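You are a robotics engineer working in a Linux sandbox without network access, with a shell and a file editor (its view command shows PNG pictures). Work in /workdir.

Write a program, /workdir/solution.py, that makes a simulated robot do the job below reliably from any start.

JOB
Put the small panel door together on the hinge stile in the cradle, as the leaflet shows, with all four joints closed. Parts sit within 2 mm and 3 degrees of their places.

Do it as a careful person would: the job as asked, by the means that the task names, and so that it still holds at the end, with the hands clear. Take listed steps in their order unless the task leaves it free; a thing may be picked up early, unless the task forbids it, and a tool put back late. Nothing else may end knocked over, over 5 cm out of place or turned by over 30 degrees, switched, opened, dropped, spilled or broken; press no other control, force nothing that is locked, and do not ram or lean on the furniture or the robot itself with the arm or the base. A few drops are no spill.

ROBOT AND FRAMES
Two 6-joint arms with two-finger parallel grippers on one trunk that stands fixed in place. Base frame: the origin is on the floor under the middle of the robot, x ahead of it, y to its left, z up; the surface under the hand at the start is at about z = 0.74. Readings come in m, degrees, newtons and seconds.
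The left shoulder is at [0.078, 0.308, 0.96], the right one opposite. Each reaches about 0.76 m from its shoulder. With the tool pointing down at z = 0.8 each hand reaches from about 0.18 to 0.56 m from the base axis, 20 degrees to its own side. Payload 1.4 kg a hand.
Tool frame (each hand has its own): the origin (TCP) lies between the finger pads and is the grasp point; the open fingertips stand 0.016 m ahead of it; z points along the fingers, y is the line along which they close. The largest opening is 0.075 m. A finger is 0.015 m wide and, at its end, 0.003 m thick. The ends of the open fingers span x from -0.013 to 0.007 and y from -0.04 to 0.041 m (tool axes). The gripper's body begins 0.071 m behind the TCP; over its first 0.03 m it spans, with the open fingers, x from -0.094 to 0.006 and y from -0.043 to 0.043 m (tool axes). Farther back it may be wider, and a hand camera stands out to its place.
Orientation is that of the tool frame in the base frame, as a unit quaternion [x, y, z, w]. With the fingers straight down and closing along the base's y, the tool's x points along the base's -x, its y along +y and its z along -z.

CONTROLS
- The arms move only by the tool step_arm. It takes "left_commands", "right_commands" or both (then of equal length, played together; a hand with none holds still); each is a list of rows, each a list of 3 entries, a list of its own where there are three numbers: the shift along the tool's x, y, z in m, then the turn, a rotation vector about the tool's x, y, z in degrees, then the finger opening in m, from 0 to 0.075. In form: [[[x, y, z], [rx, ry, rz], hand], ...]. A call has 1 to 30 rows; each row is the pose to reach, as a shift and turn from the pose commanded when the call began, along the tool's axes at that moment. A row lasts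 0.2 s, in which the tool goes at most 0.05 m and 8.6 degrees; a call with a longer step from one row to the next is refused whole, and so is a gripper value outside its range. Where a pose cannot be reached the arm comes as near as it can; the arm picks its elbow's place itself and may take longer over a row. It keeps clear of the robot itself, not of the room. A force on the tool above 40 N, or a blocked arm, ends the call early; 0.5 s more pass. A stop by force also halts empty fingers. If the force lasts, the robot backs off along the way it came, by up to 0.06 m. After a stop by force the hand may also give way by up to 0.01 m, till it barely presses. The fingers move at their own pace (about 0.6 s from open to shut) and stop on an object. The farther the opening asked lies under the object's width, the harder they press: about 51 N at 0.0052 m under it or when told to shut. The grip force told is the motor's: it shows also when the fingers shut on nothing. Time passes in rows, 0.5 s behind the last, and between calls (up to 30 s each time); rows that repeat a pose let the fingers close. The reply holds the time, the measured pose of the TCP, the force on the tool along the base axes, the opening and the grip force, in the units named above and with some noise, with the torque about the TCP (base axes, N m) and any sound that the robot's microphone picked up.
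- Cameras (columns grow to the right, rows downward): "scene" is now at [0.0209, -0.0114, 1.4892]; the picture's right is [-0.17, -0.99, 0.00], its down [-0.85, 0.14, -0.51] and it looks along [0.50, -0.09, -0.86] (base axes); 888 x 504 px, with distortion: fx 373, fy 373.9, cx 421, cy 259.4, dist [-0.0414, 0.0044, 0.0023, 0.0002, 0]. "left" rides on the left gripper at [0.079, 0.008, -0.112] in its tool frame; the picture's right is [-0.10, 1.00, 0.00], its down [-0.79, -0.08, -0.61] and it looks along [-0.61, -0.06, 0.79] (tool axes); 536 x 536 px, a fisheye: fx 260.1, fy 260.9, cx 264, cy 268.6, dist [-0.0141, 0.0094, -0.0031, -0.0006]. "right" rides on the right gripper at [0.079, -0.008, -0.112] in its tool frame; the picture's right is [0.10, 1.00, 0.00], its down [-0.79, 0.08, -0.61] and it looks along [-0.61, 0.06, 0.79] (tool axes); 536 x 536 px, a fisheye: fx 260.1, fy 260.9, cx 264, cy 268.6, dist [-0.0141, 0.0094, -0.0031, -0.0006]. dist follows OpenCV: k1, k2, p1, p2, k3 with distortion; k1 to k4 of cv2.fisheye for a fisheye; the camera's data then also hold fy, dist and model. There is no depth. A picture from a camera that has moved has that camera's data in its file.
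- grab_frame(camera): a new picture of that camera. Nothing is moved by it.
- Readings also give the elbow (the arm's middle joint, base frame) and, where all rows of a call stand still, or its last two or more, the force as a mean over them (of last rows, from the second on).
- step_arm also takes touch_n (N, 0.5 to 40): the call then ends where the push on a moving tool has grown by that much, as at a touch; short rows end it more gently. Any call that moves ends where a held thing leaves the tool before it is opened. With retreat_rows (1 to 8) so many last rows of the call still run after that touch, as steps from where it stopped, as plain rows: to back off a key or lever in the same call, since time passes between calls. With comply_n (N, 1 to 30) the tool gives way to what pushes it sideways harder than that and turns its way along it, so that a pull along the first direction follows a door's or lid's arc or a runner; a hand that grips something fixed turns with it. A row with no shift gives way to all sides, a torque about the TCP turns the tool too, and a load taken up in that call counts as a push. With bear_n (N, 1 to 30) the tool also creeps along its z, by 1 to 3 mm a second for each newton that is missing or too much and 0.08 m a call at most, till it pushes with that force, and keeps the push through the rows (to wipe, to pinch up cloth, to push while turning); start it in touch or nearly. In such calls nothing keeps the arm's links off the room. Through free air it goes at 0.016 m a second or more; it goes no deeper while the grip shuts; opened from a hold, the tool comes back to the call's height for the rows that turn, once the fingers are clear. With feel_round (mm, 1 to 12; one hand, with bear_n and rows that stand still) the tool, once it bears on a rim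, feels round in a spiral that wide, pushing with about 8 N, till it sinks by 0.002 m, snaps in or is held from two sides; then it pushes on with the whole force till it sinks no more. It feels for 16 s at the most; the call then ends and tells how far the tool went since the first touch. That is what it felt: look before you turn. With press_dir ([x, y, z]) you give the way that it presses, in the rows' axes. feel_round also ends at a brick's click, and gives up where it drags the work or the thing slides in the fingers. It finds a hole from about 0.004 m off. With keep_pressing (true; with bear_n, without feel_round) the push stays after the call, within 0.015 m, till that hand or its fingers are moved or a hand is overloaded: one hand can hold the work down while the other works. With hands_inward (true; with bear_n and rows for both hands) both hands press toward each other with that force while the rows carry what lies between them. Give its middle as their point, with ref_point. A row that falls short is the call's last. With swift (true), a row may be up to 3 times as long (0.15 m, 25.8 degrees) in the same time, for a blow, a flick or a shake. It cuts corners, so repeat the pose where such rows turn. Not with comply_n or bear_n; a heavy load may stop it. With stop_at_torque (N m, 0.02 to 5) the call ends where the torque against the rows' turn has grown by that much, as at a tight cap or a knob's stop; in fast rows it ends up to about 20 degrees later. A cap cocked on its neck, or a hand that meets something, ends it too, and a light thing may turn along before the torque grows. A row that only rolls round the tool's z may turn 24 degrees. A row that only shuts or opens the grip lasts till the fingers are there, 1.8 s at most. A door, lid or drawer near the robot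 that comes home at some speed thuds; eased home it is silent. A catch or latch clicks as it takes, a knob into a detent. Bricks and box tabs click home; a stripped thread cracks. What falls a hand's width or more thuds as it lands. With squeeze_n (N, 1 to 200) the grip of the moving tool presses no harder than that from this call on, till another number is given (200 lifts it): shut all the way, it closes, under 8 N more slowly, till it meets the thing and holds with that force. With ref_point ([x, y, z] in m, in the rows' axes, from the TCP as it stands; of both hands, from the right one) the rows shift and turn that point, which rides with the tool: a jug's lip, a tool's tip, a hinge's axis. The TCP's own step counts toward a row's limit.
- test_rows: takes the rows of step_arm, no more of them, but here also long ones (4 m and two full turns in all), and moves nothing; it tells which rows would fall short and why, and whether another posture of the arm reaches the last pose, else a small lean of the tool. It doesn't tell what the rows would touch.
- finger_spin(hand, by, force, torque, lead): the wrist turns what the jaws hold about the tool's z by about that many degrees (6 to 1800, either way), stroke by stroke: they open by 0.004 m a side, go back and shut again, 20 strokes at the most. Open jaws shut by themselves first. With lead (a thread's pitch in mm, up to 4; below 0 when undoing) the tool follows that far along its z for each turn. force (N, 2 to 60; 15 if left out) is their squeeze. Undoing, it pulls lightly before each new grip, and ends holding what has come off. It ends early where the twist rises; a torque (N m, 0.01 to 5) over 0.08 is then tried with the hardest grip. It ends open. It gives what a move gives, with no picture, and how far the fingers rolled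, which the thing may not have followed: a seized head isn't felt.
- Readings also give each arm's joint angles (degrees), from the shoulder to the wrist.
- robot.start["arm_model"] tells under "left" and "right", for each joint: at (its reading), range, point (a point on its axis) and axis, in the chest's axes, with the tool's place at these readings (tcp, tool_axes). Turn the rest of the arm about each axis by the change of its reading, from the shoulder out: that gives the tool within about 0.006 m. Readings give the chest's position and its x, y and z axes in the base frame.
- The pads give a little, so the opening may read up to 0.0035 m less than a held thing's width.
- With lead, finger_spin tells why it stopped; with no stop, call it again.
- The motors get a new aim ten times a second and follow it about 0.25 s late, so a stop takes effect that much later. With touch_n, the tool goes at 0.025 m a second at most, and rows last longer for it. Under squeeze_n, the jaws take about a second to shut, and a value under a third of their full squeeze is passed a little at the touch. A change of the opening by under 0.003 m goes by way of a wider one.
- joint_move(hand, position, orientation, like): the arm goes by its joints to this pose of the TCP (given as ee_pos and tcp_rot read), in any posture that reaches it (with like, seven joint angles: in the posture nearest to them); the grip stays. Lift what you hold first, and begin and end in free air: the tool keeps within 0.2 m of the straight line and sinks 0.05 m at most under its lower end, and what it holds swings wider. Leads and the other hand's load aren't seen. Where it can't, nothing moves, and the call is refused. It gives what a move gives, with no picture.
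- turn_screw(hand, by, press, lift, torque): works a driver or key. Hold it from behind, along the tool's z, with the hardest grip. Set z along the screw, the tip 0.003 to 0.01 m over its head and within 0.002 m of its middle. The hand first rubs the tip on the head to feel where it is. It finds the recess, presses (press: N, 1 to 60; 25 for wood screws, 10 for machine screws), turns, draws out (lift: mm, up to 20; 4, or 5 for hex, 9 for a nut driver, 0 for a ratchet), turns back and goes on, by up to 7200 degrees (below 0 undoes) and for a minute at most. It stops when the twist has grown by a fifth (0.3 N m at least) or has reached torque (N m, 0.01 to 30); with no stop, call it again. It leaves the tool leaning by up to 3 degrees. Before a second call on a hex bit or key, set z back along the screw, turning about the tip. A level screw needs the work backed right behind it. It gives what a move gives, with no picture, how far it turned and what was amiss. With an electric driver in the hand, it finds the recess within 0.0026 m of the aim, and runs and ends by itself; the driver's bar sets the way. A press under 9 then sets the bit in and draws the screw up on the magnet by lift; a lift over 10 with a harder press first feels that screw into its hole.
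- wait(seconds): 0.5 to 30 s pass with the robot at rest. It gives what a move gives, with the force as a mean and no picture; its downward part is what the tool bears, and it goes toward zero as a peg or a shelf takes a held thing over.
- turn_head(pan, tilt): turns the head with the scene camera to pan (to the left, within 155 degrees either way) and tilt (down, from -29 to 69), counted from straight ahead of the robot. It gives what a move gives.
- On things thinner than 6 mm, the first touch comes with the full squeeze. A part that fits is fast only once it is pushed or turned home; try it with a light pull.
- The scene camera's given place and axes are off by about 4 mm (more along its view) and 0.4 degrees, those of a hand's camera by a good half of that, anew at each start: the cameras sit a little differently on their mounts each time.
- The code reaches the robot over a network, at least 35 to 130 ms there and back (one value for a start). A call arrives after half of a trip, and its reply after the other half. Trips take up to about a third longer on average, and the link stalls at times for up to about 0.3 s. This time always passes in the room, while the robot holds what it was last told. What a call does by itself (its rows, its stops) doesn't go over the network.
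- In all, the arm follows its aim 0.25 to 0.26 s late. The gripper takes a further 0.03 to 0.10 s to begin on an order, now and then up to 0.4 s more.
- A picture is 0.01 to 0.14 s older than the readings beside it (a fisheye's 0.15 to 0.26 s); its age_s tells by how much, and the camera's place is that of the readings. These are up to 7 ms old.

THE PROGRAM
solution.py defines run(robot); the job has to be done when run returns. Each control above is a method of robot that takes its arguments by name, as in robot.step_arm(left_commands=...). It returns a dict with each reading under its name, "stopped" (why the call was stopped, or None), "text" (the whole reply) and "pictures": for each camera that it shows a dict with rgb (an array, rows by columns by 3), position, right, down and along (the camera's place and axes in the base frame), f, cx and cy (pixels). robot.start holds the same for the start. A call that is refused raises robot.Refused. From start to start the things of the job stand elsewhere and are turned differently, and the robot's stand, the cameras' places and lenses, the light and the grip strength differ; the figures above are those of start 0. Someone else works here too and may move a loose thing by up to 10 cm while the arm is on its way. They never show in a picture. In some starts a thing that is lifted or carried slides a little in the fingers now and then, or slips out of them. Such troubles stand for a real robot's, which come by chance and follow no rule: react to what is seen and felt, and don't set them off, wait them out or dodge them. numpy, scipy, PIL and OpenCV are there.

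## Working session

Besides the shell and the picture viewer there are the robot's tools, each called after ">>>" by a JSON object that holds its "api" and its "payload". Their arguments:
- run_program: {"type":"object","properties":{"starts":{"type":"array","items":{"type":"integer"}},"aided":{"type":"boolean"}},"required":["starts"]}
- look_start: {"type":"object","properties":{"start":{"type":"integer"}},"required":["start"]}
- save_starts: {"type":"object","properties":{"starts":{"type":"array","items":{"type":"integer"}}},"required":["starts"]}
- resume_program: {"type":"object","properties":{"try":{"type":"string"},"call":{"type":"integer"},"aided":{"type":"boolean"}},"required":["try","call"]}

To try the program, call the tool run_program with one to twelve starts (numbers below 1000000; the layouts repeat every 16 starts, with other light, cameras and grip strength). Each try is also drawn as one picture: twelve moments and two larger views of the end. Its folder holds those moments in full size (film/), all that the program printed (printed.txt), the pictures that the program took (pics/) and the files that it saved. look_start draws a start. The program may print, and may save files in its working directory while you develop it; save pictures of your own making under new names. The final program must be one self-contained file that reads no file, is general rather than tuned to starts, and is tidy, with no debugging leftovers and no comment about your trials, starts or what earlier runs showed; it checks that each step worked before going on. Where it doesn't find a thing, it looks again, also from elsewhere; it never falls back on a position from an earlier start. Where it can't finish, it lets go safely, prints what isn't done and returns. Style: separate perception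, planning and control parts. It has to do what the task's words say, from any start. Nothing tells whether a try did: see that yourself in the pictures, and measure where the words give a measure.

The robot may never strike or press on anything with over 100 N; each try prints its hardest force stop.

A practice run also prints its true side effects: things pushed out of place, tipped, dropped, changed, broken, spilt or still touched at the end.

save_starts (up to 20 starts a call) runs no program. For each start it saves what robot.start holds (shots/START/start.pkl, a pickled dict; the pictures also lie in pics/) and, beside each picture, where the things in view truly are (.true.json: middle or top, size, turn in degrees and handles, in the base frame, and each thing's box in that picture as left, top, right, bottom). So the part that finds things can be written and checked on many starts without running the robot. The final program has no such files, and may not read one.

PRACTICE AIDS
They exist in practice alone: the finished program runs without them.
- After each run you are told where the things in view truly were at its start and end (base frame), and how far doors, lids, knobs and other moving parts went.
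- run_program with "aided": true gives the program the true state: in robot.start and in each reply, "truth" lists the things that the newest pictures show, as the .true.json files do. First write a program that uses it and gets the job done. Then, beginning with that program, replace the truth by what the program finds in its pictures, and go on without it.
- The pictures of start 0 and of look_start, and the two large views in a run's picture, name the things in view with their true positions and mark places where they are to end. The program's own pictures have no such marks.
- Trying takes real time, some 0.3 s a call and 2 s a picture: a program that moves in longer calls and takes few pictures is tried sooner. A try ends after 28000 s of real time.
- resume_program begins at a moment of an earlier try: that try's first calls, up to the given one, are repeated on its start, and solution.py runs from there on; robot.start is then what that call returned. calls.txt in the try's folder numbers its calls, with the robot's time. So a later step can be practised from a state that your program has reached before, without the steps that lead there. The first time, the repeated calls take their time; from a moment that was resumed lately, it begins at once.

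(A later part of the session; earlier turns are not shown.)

```bash
cd /workdir; ls; ls dev runs; cat dev/p1_geo.py dev/p2_parts.py
```

```text
dev
pics
runs
shots
solution.py
start0
dev:
col.py
dv.py
e1.py
e2.py
e3.py
geo.py
kin0.py
mont.py
ov.py
p1_geo.py
p2_parts.py
p3_robot.py
p4_vision.py
p5_calib.py
p7_plan.py
p8_control.py
probe.py
t.py
t2.py
vis0.py

runs:
002_start3
003_start0
004_start0
005_start5
"""Assembles the panel door: both rails into the hinge stile, the panel between them, the plain stile on top."""
import copy
import itertools

import cv2
import numpy as np
from scipy import ndimage
from scipy.spatial.transform import Rotation

# ======================================================================================================
# Geometry
# ======================================================================================================

EX, EY, UP = np.eye(3)
MM = 0.001
DEG = np.pi / 180


def unit(v):
    v = np.asarray(v, float)
    return v / np.linalg.norm(v)


def pose(R=None, p=(0, 0, 0)):
    T = np.eye(4)
    if R is not None:
        T[:3, :3] = R
    T[:3, 3] = p
    return T


def inv(T):
    return pose(T[:3, :3].T, -T[:3, :3].T @ T[:3, 3])


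def rot(vector):
    return cv2.Rodrigues(np.asarray(vector, float))[0]


def rotvec(T):
    R = T[:3, :3]
    v = np.array([R[2, 1] - R[1, 2], R[0, 2] - R[2, 0], R[1, 0] - R[0, 1]]) / 2
    s, c = np.linalg.norm(v), (np.trace(R) - 1) / 2
    if c < -0.99:
        return Rotation.from_matrix(R).as_rotvec()
    return v * np.arctan2(s, c) / s if s > 1e-12 else v


def apply(T, points):
    return np.asarray(points, float) @ T[:3, :3].T + T[:3, 3]


def shifted(T, d):
    return pose(T[:3, :3], T[:3, 3] + d)


def turned(T, vector, about):
    R = rot(vector)
    return pose(R @ T[:3, :3], about + R @ (T[:3, 3] - about))


def nudged(T, d):
    """T shifted by d[:3] and turned about its own origin by d[3:], both along the base axes."""
    return pose(rot(d[3:]) @ T[:3, :3], T[:3, 3] + d[:3])


def difference(A, B):
    """The nudge that takes B to A."""
    return np.concatenate([A[:3, 3] - B[:3, 3], rotvec(A[:3, :3] @ B[:3, :3].T)])


def apart(A, B):
    d = difference(A, B)
    return np.linalg.norm(d[:3]), np.linalg.norm(d[3:])


def blend(A, B, s):
    return nudged(A, s * difference(B, A))


def frame(p, z, y):
    z = unit(z)
    y = unit(np.asarray(y, float) - z * np.dot(y, z))
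    return pose(np.column_stack([np.cross(y, z), y, z]), p)


def skew(v):
    return np.array([[0, -v[2], v[1]], [v[2], 0, -v[0]], [-v[1], v[0], 0]])


def spread(shift, turn, axes=None):
    """Covariance of a nudge from standard deviations in mm and degrees."""
    cov = np.diag(np.concatenate([np.ones(3) * shift * MM, np.ones(3) * turn * DEG]) ** 2)
    if axes is None:
        return cov
    Q = np.kron(np.eye(2), axes[:3, :3])
    return Q @ cov @ Q.T


# ======================================================================================================
# The parts and their shapes
# ======================================================================================================

TABLE_Z = 0.74
WOOD, RED, WHITE = range(3)


def box(x, y, z):
    """Two corners from three ranges in mm; a single number stands for a range symmetric about zero."""
    return np.array([(-r, r) if np.isscalar(r) else r for r in (x, y, z)], float).T * MM


class Shape:
    """Blocks with slots cut out of them, kept as solid boxes and as sample points on edges and faces."""

    def __init__(self, blocks, slots=(), materials=None):
        self.blocks = np.array(blocks)
        self.slots = np.array(slots).reshape(-1, 2, 3)
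        self.materials = np.array(materials or [WOOD] * len(blocks))
        self.bounds = np.array([self.blocks[:, 0].min(0), self.blocks[:, 1].max(0)])
        grid = [np.unique(np.concatenate([self.blocks, self.slots])[:, :, k].round(7)) for k in range(3)]
        middles = np.stack(np.meshgrid(*[(g[1:] + g[:-1]) / 2 for g in grid], indexing='ij'), -1)
        solid = self._within(self.blocks, middles).any(-1) & ~self._within(self.slots, middles).any(-1)
        self.boxes = self._merge(grid, solid.copy())
        self.lines = list(self._lines(grid, np.pad(solid, 1)))
        self._sample_edges()
        self._sample_faces()

    @staticmethod
    def _within(boxes, points):
        return ((points[..., None, :] > boxes[:, 0]) & (points[..., None, :] < boxes[:, 1])).all(-1)

    @staticmethod
    def _merge(grid, solid):
        boxes = []
        while solid.any():
            lo = np.argwhere(solid)[0]
            hi = lo + 1
            for k in range(3):
                while hi[k] < solid.shape[k]:
                    more = hi + np.eye(3, dtype=int)[k]
                    if not solid[tuple(map(slice, lo, more))].all():
                        break
                    hi = more
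            solid[tuple(map(slice, lo, hi))] = False
            boxes.append([[grid[k][c[k]] for k in range(3)] for c in (lo, hi)])
        return np.array(boxes)

    @staticmethod
    def _lines(grid, solid):
        """Yields each edge as its two ends, the normals of its two faces and whether it is convex."""
        axis = np.eye(3)
        for k in range(3):
            a, b = (k + 1) % 3, (k + 2) % 3
            cells = np.transpose(solid, (a, b, k))
            for i, j in itertools.product(range(len(grid[a])), range(len(grid[b]))):
                base, start = axis[a] * grid[a][i] + axis[b] * grid[b][j], 0
                for around, run in itertools.groupby(map(tuple, cells[i:i + 2, j:j + 2, 1:-1].reshape(4, -1).T)):
                    end = start + len(list(run))
                    if sum(around) in (1, 3):
                        convex = sum(around) == 1
                        odd, s = around.index(convex), 1 if convex else -1
                        yield (base + axis[k] * grid[k][start], base + axis[k] * grid[k][end],
                               s * axis[a] * (1 - 2 * (odd // 2)), s * axis[b] * (1 - 2 * (odd % 2)), convex)
                    start = end

    def _material_at(self, point):
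        return self.materials[self._within(self.blocks, point).argmax()]

    def _sample_edges(self):
        rows, e = [], 0.2 * MM
        for number, (p, q, n1, n2, convex) in enumerate(self.lines):
            middle, length = (p + q) / 2, np.linalg.norm(q - p)
            if convex:
                slotted = [self._within(self.slots, middle + e * (a - b)).any()
                           and self._within(self.blocks, middle + e * (a - b)).any() for a, b in ((n1, n2), (n2, n1))]
                if all(slotted):
                    continue
                dark = n1 * slotted[0] + n2 * slotted[1]
                material = self._material_at(middle - e * (n1 + n2))
            else:
                first, second = self._material_at(middle + e * (n1 - n2)), self._material_at(middle + e * (n2 - n1))
                if first == second:
                    continue
                dark, material = np.zeros(3), min(first, second)
                if first != material:
                    n1, n2 = n2, n1
            count = max(1, int((length - 2 * MM) / (1.5 * MM)))
            for i in range(count):
                s = 0.5 + (i - (count - 1) / 2) * 1.5 * MM / length
                rows.append([*(p + s * (q - p)), *unit(q - p), *n1, *n2, *dark, convex, material, number, i - count // 2])
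        rows = np.array(rows)
        self.points, self.along, self.n1, self.n2, self.dark = (rows[:, 3 * i:3 * i + 3] for i in range(5))
        self.convex = rows[:, 15] > 0
        self.material, self.line, self.order = rows[:, 16:].astype(int).T

    def _sample_faces(self):
        rows = []
        for (lo, hi), material in zip(self.blocks, self.materials):
            ticks = [np.linspace(a, b, 2 * max(1, round((b - a) / (9 * MM))) + 1)[1::2] for a, b in zip(lo, hi)]
            for k, side in itertools.product(range(3), (0, 1)):
                normal = np.eye(3)[k] * (2 * side - 1)
                face = ticks[:k] + [[(lo, hi)[side][k]]] + ticks[k + 1:]
                rows += [[*p, *normal, material] for p in itertools.product(*face)]
        rows = np.array(rows)
        outside = ~self._within(self.blocks, rows[:, :3] + 0.1 * MM * rows[:, 3:6]).any(-1)
        rows = rows[outside & ~self._within(self.slots, rows[:, :3] - 0.1 * MM * rows[:, 3:6]).any(-1)]
        self.skin, self.skin_normal, self.skin_material = rows[:, :3], rows[:, 3:6], rows[:, 6].astype(int)

    def distance(self, points):
        """Signed distance from the outline, with the slots taken as filled."""
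        d = np.abs(points[:, None] - self.blocks.mean(1)) - (self.blocks[:, 1] - self.blocks[:, 0]) / 2
        return (np.linalg.norm(np.maximum(d, 0), axis=-1) + np.minimum(d.max(-1), 0)).min(1)

    def hides(self, eye, points):
        """Which of the points lie behind solid wood as seen from the eye."""
        ray = points - eye
        ray = np.where(np.abs(ray) < 1e-9, 1e-9, ray)[:, None]
        a, b = (self.boxes[:, 0] - eye) / ray, (self.boxes[:, 1] - eye) / ray
        enter, leave = np.minimum(a, b).max(-1), np.maximum(a, b).min(-1)
        return ((enter < leave) & (enter < 1) & (leave > 0)).any(1)


CRADLE = Shape([box(165, 40, (-57, -23)), box(140, 9.5, (-23, 0))], [box(132.3, 3.4, (-8, 1))], [RED, WOOD])
RAIL = Shape([box(22.5, 9.5, 55), box(14.5, 3.1, 76.8)], [box((14.5, 23), 3.4, 56)])
PANEL = Shape([box(102, 3, 62)], materials=[WHITE])
STILE = Shape([box(140, 9.5, 22.5)], [box(132.3, 3.4, (-23, -14.5))])
RAIL_REST = Shape([box(45, 75, 15)], [box(16.5, (36, 44), (-8, 16)), box(16.5, (-44, -36), (-8, 16))])
PANEL_REST = Shape([box(60, 75, 15)], [box(61, (36, 44), (-7, 16)), box(61, (-50.5, -29.5), (3, 16))])


class Body:
    """A thing with its estimated pose."""

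    def __init__(self, name, shape, T):
        self.name, self.shape, self.T = name, shape, T

    def at(self, T):
        return Body(self.name, self.shape, T)
```

```bash
cd /workdir; cat dev/p3_robot.py dev/p4_vision.py
```

```text
# ======================================================================================================
# The robot's build: kinematics and outline
# ======================================================================================================

SIDES = {'left': 1.0, 'right': -1.0}
Q_LOW = np.array([-148, -88, 2, -88, 2, -118]) * DEG
Q_HIGH = np.array([173, 118, 175, 88, 178, 118]) * DEG
STIFFNESS = np.array([80, 80, 80, 10, 10, 10.0])
UPPER_ARM, FOREARM, FOREARM_SET = 0.264, np.hypot(0.245, 0.06), np.arctan2(0.06, 0.245)
WRIST = np.array([-0.044, 0, -0.1663])
OPEN = 0.075


def forward(side, q):
    """The tool's pose for joint angles or a stack of them."""
    s, q = SIDES[side], np.asarray(q)
    c, n, zero = np.cos(q[..., 0:1]), -s * np.sin(q[..., 0:1]), 0 * q[..., 0:1]
    out, across = np.concatenate([c, n, zero], -1), np.concatenate([-n, c, zero], -1)

    def toward(angle):
        return out * np.sin(angle) + UP * np.cos(angle)

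    pitch, swing, roll = q[..., 1:4].sum(-1, keepdims=True), s * (q[..., 4:5] - np.pi / 2), -s * q[..., 5:6]
    z = toward(pitch) * np.cos(swing) + across * np.sin(swing)
    under = toward(pitch + np.pi / 2)
    x = under * np.cos(roll) + np.cross(z, under) * np.sin(roll)
    wrist = ([.06, .3 * s, .96] + .02 * out + UPPER_ARM * toward(q[..., 1:2])
             + FOREARM * toward(q[..., 1:2] + q[..., 2:3] - FOREARM_SET) + .074 * toward(pitch))
    T = np.zeros(q.shape[:-1] + (4, 4))
    T[..., :3, :] = np.stack([x, np.cross(z, x), z, wrist - WRIST[0] * x - WRIST[2] * z], -1)
    T[..., 3, 3] = 1
    return T


def jacobian(side, q, point=None):
    """Nudge of a point riding with the tool, the TCP by default, per radian of each joint."""
    T, *moved = forward(side, q + np.vstack([np.zeros(6), 1e-6 * np.eye(6)]))
    rider = np.eye(4) if point is None else inv(T) @ pose(None, point)
    return np.array([difference(M @ rider, T @ rider) for M in moved]).T / 1e-6


def joints(side, T):
    """Joint angles for a tool pose or a stack of them; NaN where the arm is too short."""
    s = SIDES[side]
    x, z = T[..., :3, 0], T[..., :3, 2]
    w = T[..., :3, 3] + T[..., :3, :3] @ WRIST - [.06, .3 * s, .96]
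    heading = np.arctan2(w[..., 1], w[..., 0])
    c, n = np.cos(heading), np.sin(heading)
    pitch = np.arctan2(-z[..., 2], z[..., 0] * c + z[..., 1] * n)
    swing = np.arcsin(np.clip(z[..., 1] * c - z[..., 0] * n, -1, 1))
    top = np.stack([c * np.sin(pitch), n * np.sin(pitch), np.cos(pitch)], -1)
    roll = np.arctan2(-(np.cross(top, x) * z).sum(-1), -(top * x).sum(-1))
    out = np.hypot(w[..., 0], w[..., 1]) - .02 - .074 * np.cos(pitch)
    high = w[..., 2] + .074 * np.sin(pitch)
    d = np.hypot(out, high)
    d = np.where((d < UPPER_ARM + FOREARM - 1e-6) & (d > 0.05), d, np.nan)
    shoulder = np.arctan2(out, high) - np.arccos((UPPER_ARM ** 2 + d * d - FOREARM ** 2) / (2 * UPPER_ARM * d))
    elbow = np.pi - np.arccos((UPPER_ARM ** 2 + FOREARM ** 2 - d * d) / (2 * UPPER_ARM * FOREARM)) + FOREARM_SET
    return np.stack([-s * heading, shoulder, elbow, pitch - shoulder - elbow + np.pi / 2, np.pi / 2 + s * swing, -s * roll], -1)


def slack(q):
    """Degrees that the joints have left to their limits, the stretched elbow included."""
    room = np.minimum(q - Q_LOW, Q_HIGH - q)
    room[..., 2] = np.minimum(room[..., 2], 0.5 * (q[..., 2] - FOREARM_SET) - 6 * DEG)
    return np.nan_to_num(room.min(-1) / DEG, nan=-99.0)


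def camera_mount(side):
    s = SIDES[side]
    return frame([0.079, 0.0083 * s, -0.1125], [-0.6077, -0.0588 * s, 0.792], [-0.7884, -0.0749 * s, -0.6105])


def hand_outline(width):
    """Convex pieces of the fingers and the gripper's body, as corner points in the tool frame."""
    def section(s, z, back, thick):
        return [(x, s * (width / 2 / MM + y), z) for x in (-back, 7) for y in (0, thick)]

    pieces = []
    for s in (1, -1):
        pieces += [section(s, 16, 8, 3) + section(s, -25, 42, 11), section(s, -25, 42, 11) + section(s, -62, 70, 24) + section(s, -70, 75, 24)]
    pieces.append(list(itertools.product((-94, 6), (-43, 43), (-63, -95))))
    pieces.append(list(itertools.product((-74, -14), (-30, 30), (-95, -170))))
    return [np.array(piece) * MM for piece in pieces]


def wire(corners, count=5):
    """Points along all chords of a convex piece, so that its outline stays right in a fisheye."""
    return np.vstack([np.linspace(a, b, count) for a, b in itertools.combinations(corners, 2)])


def hand_balls(width):
    """Centres and radii of balls that fill out a hand, in the tool frame; the camera's are for either side."""
    balls = []
    for s in (1, -1):
        for z, back, thick in ((14.5, 8, 3), (4, 17, 5), (-8, 28, 7), (-25, 42, 11), (-42, 55, 16), (-60, 70, 24)):
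            r = thick / 2
            balls += [(x, s * (width / 2 / MM + r), z, r) for x in np.linspace(r - back, 7 - r, 2 if z > 0 else 3)]
    balls += [(x, y, -77, 15) for x in (-80, -56, -32, -8) for y in (-31, 0, 31)]
    balls += [(-44, 0, z, 33) for z in (-112, -140, -166)]
    balls += [(x, 0, -122, 13) for x in (0, 25, 50)] + [(84, y, -120, 24) for y in (-6, 6)]
    balls = np.array(balls) * MM
    return balls[:, :3], balls[:, 3]


def arm_balls(side, q):
    """Centres and radii of balls along the links, for a stack of joint angles."""
    s = SIDES[side]
    out = np.stack([np.cos(q[:, 0]), -s * np.sin(q[:, 0]), 0 * q[:, 0]], -1)

    def toward(angle):
        return out * np.sin(angle)[:, None] + UP * np.cos(angle)[:, None]

    shoulder = [.06, .3 * s, .96] + .02 * out
    elbow = shoulder + UPPER_ARM * toward(q[:, 1])
    wrist = elbow + FOREARM * toward(q[:, 1] + q[:, 2] - FOREARM_SET)
    pitch = q[:, 1:4].sum(1)
    swivel = wrist + .074 * toward(pitch) + .05 * toward(pitch - np.pi / 2)
    centres = [(shoulder + elbow) / 2, elbow] + [elbow + k * (wrist - elbow) for k in (.25, .5, .75, 1)] + [(wrist + swivel) / 2, swivel]
    return np.stack(centres, 1), np.array([.05, .06, .05, .045, .04, .042, .042, .04])


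# ======================================================================================================
# Perception: pictures, and fitting shapes to them
# ======================================================================================================

def smooth_step(x, lo, hi):
    return np.clip((x - lo) / (hi - lo), 0, 1)


def sample(image, pixels):
    """Bilinear values of an image at an array of pixel positions."""
    flat = pixels.reshape(-1, 2).astype(np.float32)
    padded = np.zeros((-(-max(len(flat), 1) // 1024) * 1024, 2), np.float32)
    padded[:len(flat)] = flat
    values = cv2.remap(image, padded.reshape(-1, 1024, 2), None, cv2.INTER_LINEAR, borderMode=cv2.BORDER_REPLICATE)
    return values.reshape(len(padded), -1)[:len(flat)].reshape(pixels.shape[:-1] + image.shape[2:])


class View:
    """One picture with its camera model, its estimated pose T and maps of what each pixel may show."""

    def __init__(self, picture, table_tint=None):
        self.lens = picture
        along = unit(picture['along'])
        right = unit(picture['right'] - along * (along @ picture['right']))
        self.read = pose(np.column_stack([right, np.cross(along, right), along]), picture['position'])
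        self.T = self.read.copy()
        rgb = picture['rgb'].astype(np.float32)
        self.size = np.array(rgb.shape[1::-1])
        self.free = np.zeros(rgb.shape[:2], np.float32)
        self.free[3:-3, 3:-3] = 1
        if picture['model'] == 'fisheye':
            self.free *= ndimage.binary_erosion(ndimage.binary_fill_holes(cv2.medianBlur(picture['rgb'], 5).max(-1) > 7), iterations=5)
        self.colour = rgb @ np.array([[.33, 1, .5], [.34, -1, .5], [.33, 0, -1]], np.float32)
        soft = np.log(cv2.GaussianBlur(rgb, (0, 0), 0.7) + 3)
        tint = np.dstack([soft[..., 0] - soft[..., 1], soft[..., 2] - soft[..., 1], soft[..., 1]])
        self.tint = self._table_tint(tint) if table_tint is None else table_tint
        self.redness, blueness, light = np.moveaxis(tint - self.tint.astype(np.float32), -1, 0)
        ratio = -blueness / np.maximum(self.redness, 0.05)
        self.table = 1 - smooth_step(self.redness, 0.05, 0.11)
        red = smooth_step(self.redness, 0.28, 0.4) * (1 - smooth_step(ratio, 0.24, 0.36)) * (1 - smooth_step(light, 0.0, 0.3))
        wood = smooth_step(self.redness, 0.12, 0.22) * smooth_step(-blueness, 0.02, 0.08) * (1 - red)
        white = (1 - self.table) * (1 - red) * (1 - wood) * smooth_step(light, -0.6, -0.25)
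        self.maps = np.dstack([wood, red, white]).astype(np.float32)

    def _table_tint(self, tint):
        """The colour of the green bench top, against which all other colours are judged."""
        usable = tint[(self.free > 0) & (tint[..., 2] > np.log(45))]
        green = usable[:, 0] + 0.5 * usable[:, 1]
        return np.median(usable[green < np.percentile(green, 4) + 0.03], axis=0)

    def image_of(self, points):
        """Pixels of points given in the camera's own frame."""
        lens, k = self.lens, self.lens['dist']
        x, y, z = np.moveaxis(points, -1, 0)
        if lens['model'] == 'fisheye':
            r = np.hypot(x, y) + 1e-12
            t = np.minimum(np.arctan2(r, z), 1.6)
            s = t * (1 + t * t * (k[0] + t * t * (k[1] + t * t * (k[2] + t * t * k[3])))) / r
            u, v = x * s, y * s
        else:
            z = np.maximum(z, np.hypot(x, y) / 2.2 + 1e-9)
            x, y = x / z, y / z
            r2 = x * x + y * y
            s = 1 + r2 * (k[0] + r2 * (k[1] + r2 * k[4]))
            u, v = x * s + 2 * k[2] * x * y + k[3] * (r2 + 2 * x * x), y * s + k[2] * (r2 + 2 * y * y) + 2 * k[3] * x * y
        return np.stack([lens['f'] * u + lens['cx'], lens['fy'] * v + lens['cy']], -1)

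    def project(self, points):
        return self.image_of((points - self.T[:3, 3]) @ self.T[:3, :3])

    def rays(self, pixels):
        """Unit directions in the base frame through the pixels."""
        lens = self.lens
        K = np.array([[lens['f'], 0, lens['cx']], [0, lens['fy'], lens['cy']], [0, 0, 1.0]])
        undistort = cv2.fisheye.undistortPoints if lens['model'] == 'fisheye' else cv2.undistortPoints
        flat = undistort(np.asarray(pixels, float).reshape(-1, 1, 2), K, np.asarray(lens['dist'], float))[:, 0]
        d = np.column_stack([flat, np.ones(len(flat))])
        return d / np.linalg.norm(d, axis=1, keepdims=True) @ self.T[:3, :3].T

    def on_plane(self, pixels, z):
        d = self.rays(pixels)
        return self.T[:3, 3] + d * ((z - self.T[2, 3]) / np.minimum(d[:, 2], -1e-3))[:, None]

    def cover(self, outlines, margin):
        """Marks the convex outlines, given as pixels, as hidden."""
        hidden = np.zeros(self.free.shape, np.uint8)
        for pixels in outlines:
            cv2.fillConvexPoly(hidden, cv2.convexHull(np.round(pixels).astype(np.int32)), 1)
        self.free *= cv2.dilate(hidden, cv2.getStructuringElement(cv2.MORPH_ELLIPSE, (2 * margin + 1,) * 2)) == 0

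    def unhidden(self, points, bodies):
        seen = np.ones(len(points), bool)
        for body in bodies:
            back = inv(body.T)
            seen[seen] = ~body.shape.hides(apply(back, self.T[:3, 3]), apply(back, points[seen]))
        return seen


class Edges:
    """The edge points of one body that a view should show, and what is to be expected across each."""

    def __init__(self, view, body, bodies, spacing=4.0, masked=True):
        self.view, self.body = view, body
        shape, R, eye = body.shape, body.T[:3, :3], view.T[:3, 3]
        points = apply(body.T, shape.points)
        sight = eye - points
        sight /= np.linalg.norm(sight, axis=1, keepdims=True)
        n1, n2 = shape.n1 @ R.T, shape.n2 @ R.T
        f1, f2 = (n1 * sight).sum(1), (n2 * sight).sum(1)
        pixels = view.project(points)
        tangent = view.project(points + 1.5 * MM * shape.along @ R.T) - pixels
        pitch = np.linalg.norm(tangent, axis=1) + 1e-6
        stride = 2 ** np.round(np.log2(np.maximum(spacing / pitch, 1))).astype(int)
        keep = (shape.order % stride == 0) & (pitch > 0.25) & np.where(shape.convex, np.maximum(f1, f2), np.minimum(f1, f2)).clip(0).astype(bool)
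        if masked:
            keep &= sample(view.free, pixels) > 0.99
        keep[keep] = view.unhidden((points + 0.15 * MM * (n1 + n2))[keep], bodies)
        self.index = np.flatnonzero(keep)
        self.local, self.pixels, self.material = shape.points[keep], pixels[keep], shape.material[keep]
        self.tangent = tangent[keep] / pitch[keep, None]
        self.normal = self.tangent[:, ::-1] * [1, -1]
        points, n1, n2, convex = points[keep], n1[keep], n2[keep], shape.convex[keep]

        def across(direction):
            return np.sign(((view.project(points + 0.1 * MM * direction) - self.pixels) * self.normal).sum(1))

        self.dark = across(shape.dark[keep] @ R.T) * shape.dark[keep].any(1)
        outline = ~convex | (np.minimum(f1, f2)[keep] <= 0.03)
        self.outward = across(np.where(convex[:, None], n1 + n2, -n1)) * outline * (self.dark == 0)
        self.grazing = np.minimum(np.abs(f1), np.abs(f2))[keep]

    def __len__(self):
        return len(self.local)

    def measure(self, reach):
        """Finds, within reach pixels across each edge point, the strongest steps of colour."""
        view = self.view
        offsets = np.arange(-reach - 2, reach + 2.01, 0.5)
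        across = self.pixels[:, None] + offsets[:, None] * self.normal[:, None]
        strip = across[:, :, None] + np.array([-1.4, 0, 1.4])[:, None] * self.tangent[:, None, None]
        colour = sample(view.colour, strip).mean(2)
        step = colour[:, 3:-1] - colour[:, 1:-3] + 0.6 * (colour[:, 4:] - colour[:, :-4])
        size = np.sqrt((step ** 2) @ np.array([1, 2.5, 1.5], np.float32))
        peak = (size[:, 1:-1] > size[:, :-2]) & (size[:, 1:-1] >= size[:, 2:])
        bend = np.minimum(size[:, :-2] - 2 * size[:, 1:-1] + size[:, 2:], -1e-6)
        place = offsets[3:-3] + 0.25 * np.clip((size[:, :-2] - size[:, 2:]) / bend, -1, 1)
        contrast = size[:, 1:-1] / (colour[:, 3:-3, 0] + 30)
        strength = contrast ** 2 / (contrast ** 2 + 0.2 ** 2)
        kind = np.take_along_axis(sample(view.maps, across), self.material[:, None, None], 2)[..., 0]
        leaving = (kind[:, :-6] - kind[:, 6:]) * self.outward[:, None]
        inner = np.where(self.outward[:, None] > 0, kind[:, :-6], kind[:, 6:])
        factor = np.where(self.outward[:, None] != 0, np.clip(0.15 + 0.35 * inner + 0.5 * leaving, 0.02, 1),
                          0.1 + 0.4 * np.minimum(kind[:, :-6], kind[:, 6:]))
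        darker = -step[:, 1:-1, 0] * self.dark[:, None]
        factor = np.where(self.dark[:, None] != 0, np.where(darker > 0, 0.9, 0.02), factor)
        self.strength = strength * factor * peak * (sample(view.free, across[:, 3:-3]) > 0.99)
        best = np.argsort(-self.strength, axis=1)[:, :4]
        self.strength, self.place = np.take_along_axis(self.strength, best, 1), np.take_along_axis(place, best, 1)

    def residuals(self, width):
        """Distance to the likeliest step across each point, and how far it can be trusted."""
        points = apply(self.body.T, self.local)
        gap = self.place - ((self.view.project(points) - self.pixels) * self.normal).sum(1)[:, None]
        weight = self.strength * np.exp(-0.5 * (gap / width) ** 2)
        best = weight.argmax(1)[:, None]
        return points, np.take_along_axis(gap, best, 1)[:, 0], np.take_along_axis(weight, best, 1)[:, 0]

    def gradient(self, points):
        """Pixels across the edge per metre that a point moves along the base axes."""
        here = self.view.project(points)
        return np.stack([((self.view.project(points + 1e-5 * e) - here) * self.normal).sum(1) for e in np.eye(3)], 1) / 1e-5

    def support(self):
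        """Mean agreement of the outline and the slot rims with the picture, from 0 to 1."""
        telling = (self.outward != 0) | (self.dark != 0)
        return float(self.residuals(0.8)[2][telling].mean()) if telling.any() else 0.0


class Fit:
    """Adjusts the poses of bodies and views together until the bodies' edges match the pictures."""

    def __init__(self, views, bodies, others=()):
        self.views, self.bodies, self.all = list(views), list(bodies), list(bodies) + list(others)
        self.nodes, self.priors, self.edges = [], [], []

    def loosen(self, node, cov, T=None, base=None):
        """Lets a pose vary about T, which is given in the frame of base if there is one."""
        if node not in self.nodes:
            self.nodes.append(node)
        if T is None:
            T = node.T.copy() if base is None else inv(base.T) @ node.T
        self.priors.append((node, base, T, np.linalg.inv(cov)))
        return self

    def _columns(self, node):
        start = 6 * self.nodes.index(node)
        return slice(start, start + 6)

    def _step(self, width):
        n = 6 * len(self.nodes)
        H, g = np.zeros((n, n)), np.zeros(n)
        for edges in self.edges:
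            points, gap, weight = edges.residuals(width)
            slope = edges.gradient(points)
            J = np.zeros((len(points), n))
            for node, sign in ((edges.body, 1), (edges.view, -1)):
                if node in self.nodes:
                    J[:, self._columns(node)] = sign * np.hstack([slope, np.cross(points - node.T[:3, 3], slope)])
            weighted = J.T * weight / max(width, 0.8) ** 2
            H += weighted @ J
            g += weighted @ gap
        self.seen = H.copy()
        self.strain = 0.0
        for node, base, T, information in self.priors:
            error = difference(T if base is None else base.T @ T, node.T)
            J = np.zeros((6, n))
            J[:, self._columns(node)] = np.eye(6)
            if base in self.nodes:
                lever = skew(node.T[:3, 3] - base.T[:3, 3])
                J[:, self._columns(base)] = -np.block([[np.eye(3), -lever], [np.zeros((3, 3)), np.eye(3)]])
            H += J.T @ information @ J
            g += J.T @ information @ error
            self.strain += error @ information @ error
        self.cov = np.linalg.inv(H)
        for node, d in zip(self.nodes, (self.cov @ g).reshape(-1, 6)):
            node.T = nudged(node.T, d)

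    def solve(self, widths=(3, 2, 1.2, 0.8)):
        for width in widths:
            self.edges = [e for v in self.views for b in self.bodies if len(e := Edges(v, b, self.all))]
            for edges in self.edges:
                edges.measure(np.ceil(2.5 * width))
            for _ in range(4):
                self._step(width)
        return self

    def support(self, body=None, view=None):
        """Agreement with the pictures, from 0 to 1, and the number of edge points it rests on."""
        chosen = [e for e in self.edges if body in (None, e.body) and view in (None, e.view)]
        counts = [np.count_nonzero((e.outward != 0) | (e.dark != 0)) for e in chosen]
        return sum(e.support() * n for e, n in zip(chosen, counts)) / max(sum(counts), 1), sum(counts)

    def covariance(self, node):
        return self.cov[self._columns(node), self._columns(node)]


def search(node, cov, views, bodies, others=(), keep=3, seed=0):
    """Coarse poses for one view or one body, drawn from cov, at which the bodies' colours match the pictures best."""
    random, origin = np.random.default_rng(seed), node.T[:3, 3]
    root, sets = np.linalg.cholesky(cov), []
    for view, body in itertools.product(views, bodies):
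        edges = Edges(view, body, [*bodies, *others], spacing=7.0, masked=False)
        rim = edges.outward != 0
        if rim.any():
            sets.append((view, apply(body.T, edges.local[rim]), (edges.normal * edges.outward[:, None])[rim], edges.material[rim]))
    if not sets:
        return [node.T.copy()]
    blurred = {}

    def score(draws, blur):
        d = draws @ root.T
        R = Rotation.from_rotvec(d[:, 3:]).as_matrix()
        total = -0.15 * (draws ** 2).sum(1)
        for view, points, outward, material in sets:
            if node is view:
                moved = np.einsum('kpi,kij->kpj', points - origin - d[:, None, :3], R) + origin
            else:
                moved = np.einsum('pj,kij->kpi', points - origin, R) + origin + d[:, None, :3]
            pixels = view.project(moved)
            if (view, blur) not in blurred:
                blurred[view, blur] = cv2.GaussianBlur((view.maps - 0.4) * view.free[..., None], (0, 0), blur)
            inner, outer = (np.take_along_axis(sample(blurred[view, blur], pixels + s * blur * outward), material[None, :, None], 2)[..., 0]
                            for s in (-1.2, 1.2))
            total = total + (inner - 0.8 * outer).sum(1)
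        return total

    draws = np.vstack([np.zeros(6), random.normal(size=(900, 6)) * random.uniform(0.4, 1.3, (900, 1))])
    for blur, scale, survivors in ((5.0, 0.35, 16), (3.0, 0.2, 12), (3.0, 0.1, 10), (1.6, 0.06, 10), (1.6, 0.03, 10)):
        best = draws[np.argsort(-score(draws, blur))[:survivors]]
        draws = np.vstack([best, np.repeat(best, 25, 0) + scale * random.normal(size=(25 * survivors, 6))])
    found = []
    for draw in draws[np.argsort(-score(draws, 1.6))[:60]]:
        if len(found) < keep and all(np.linalg.norm(draw - other) > 0.3 for other in found):
            found.append(draw)
    return [nudged(node.T, root @ draw) for draw in found]
```

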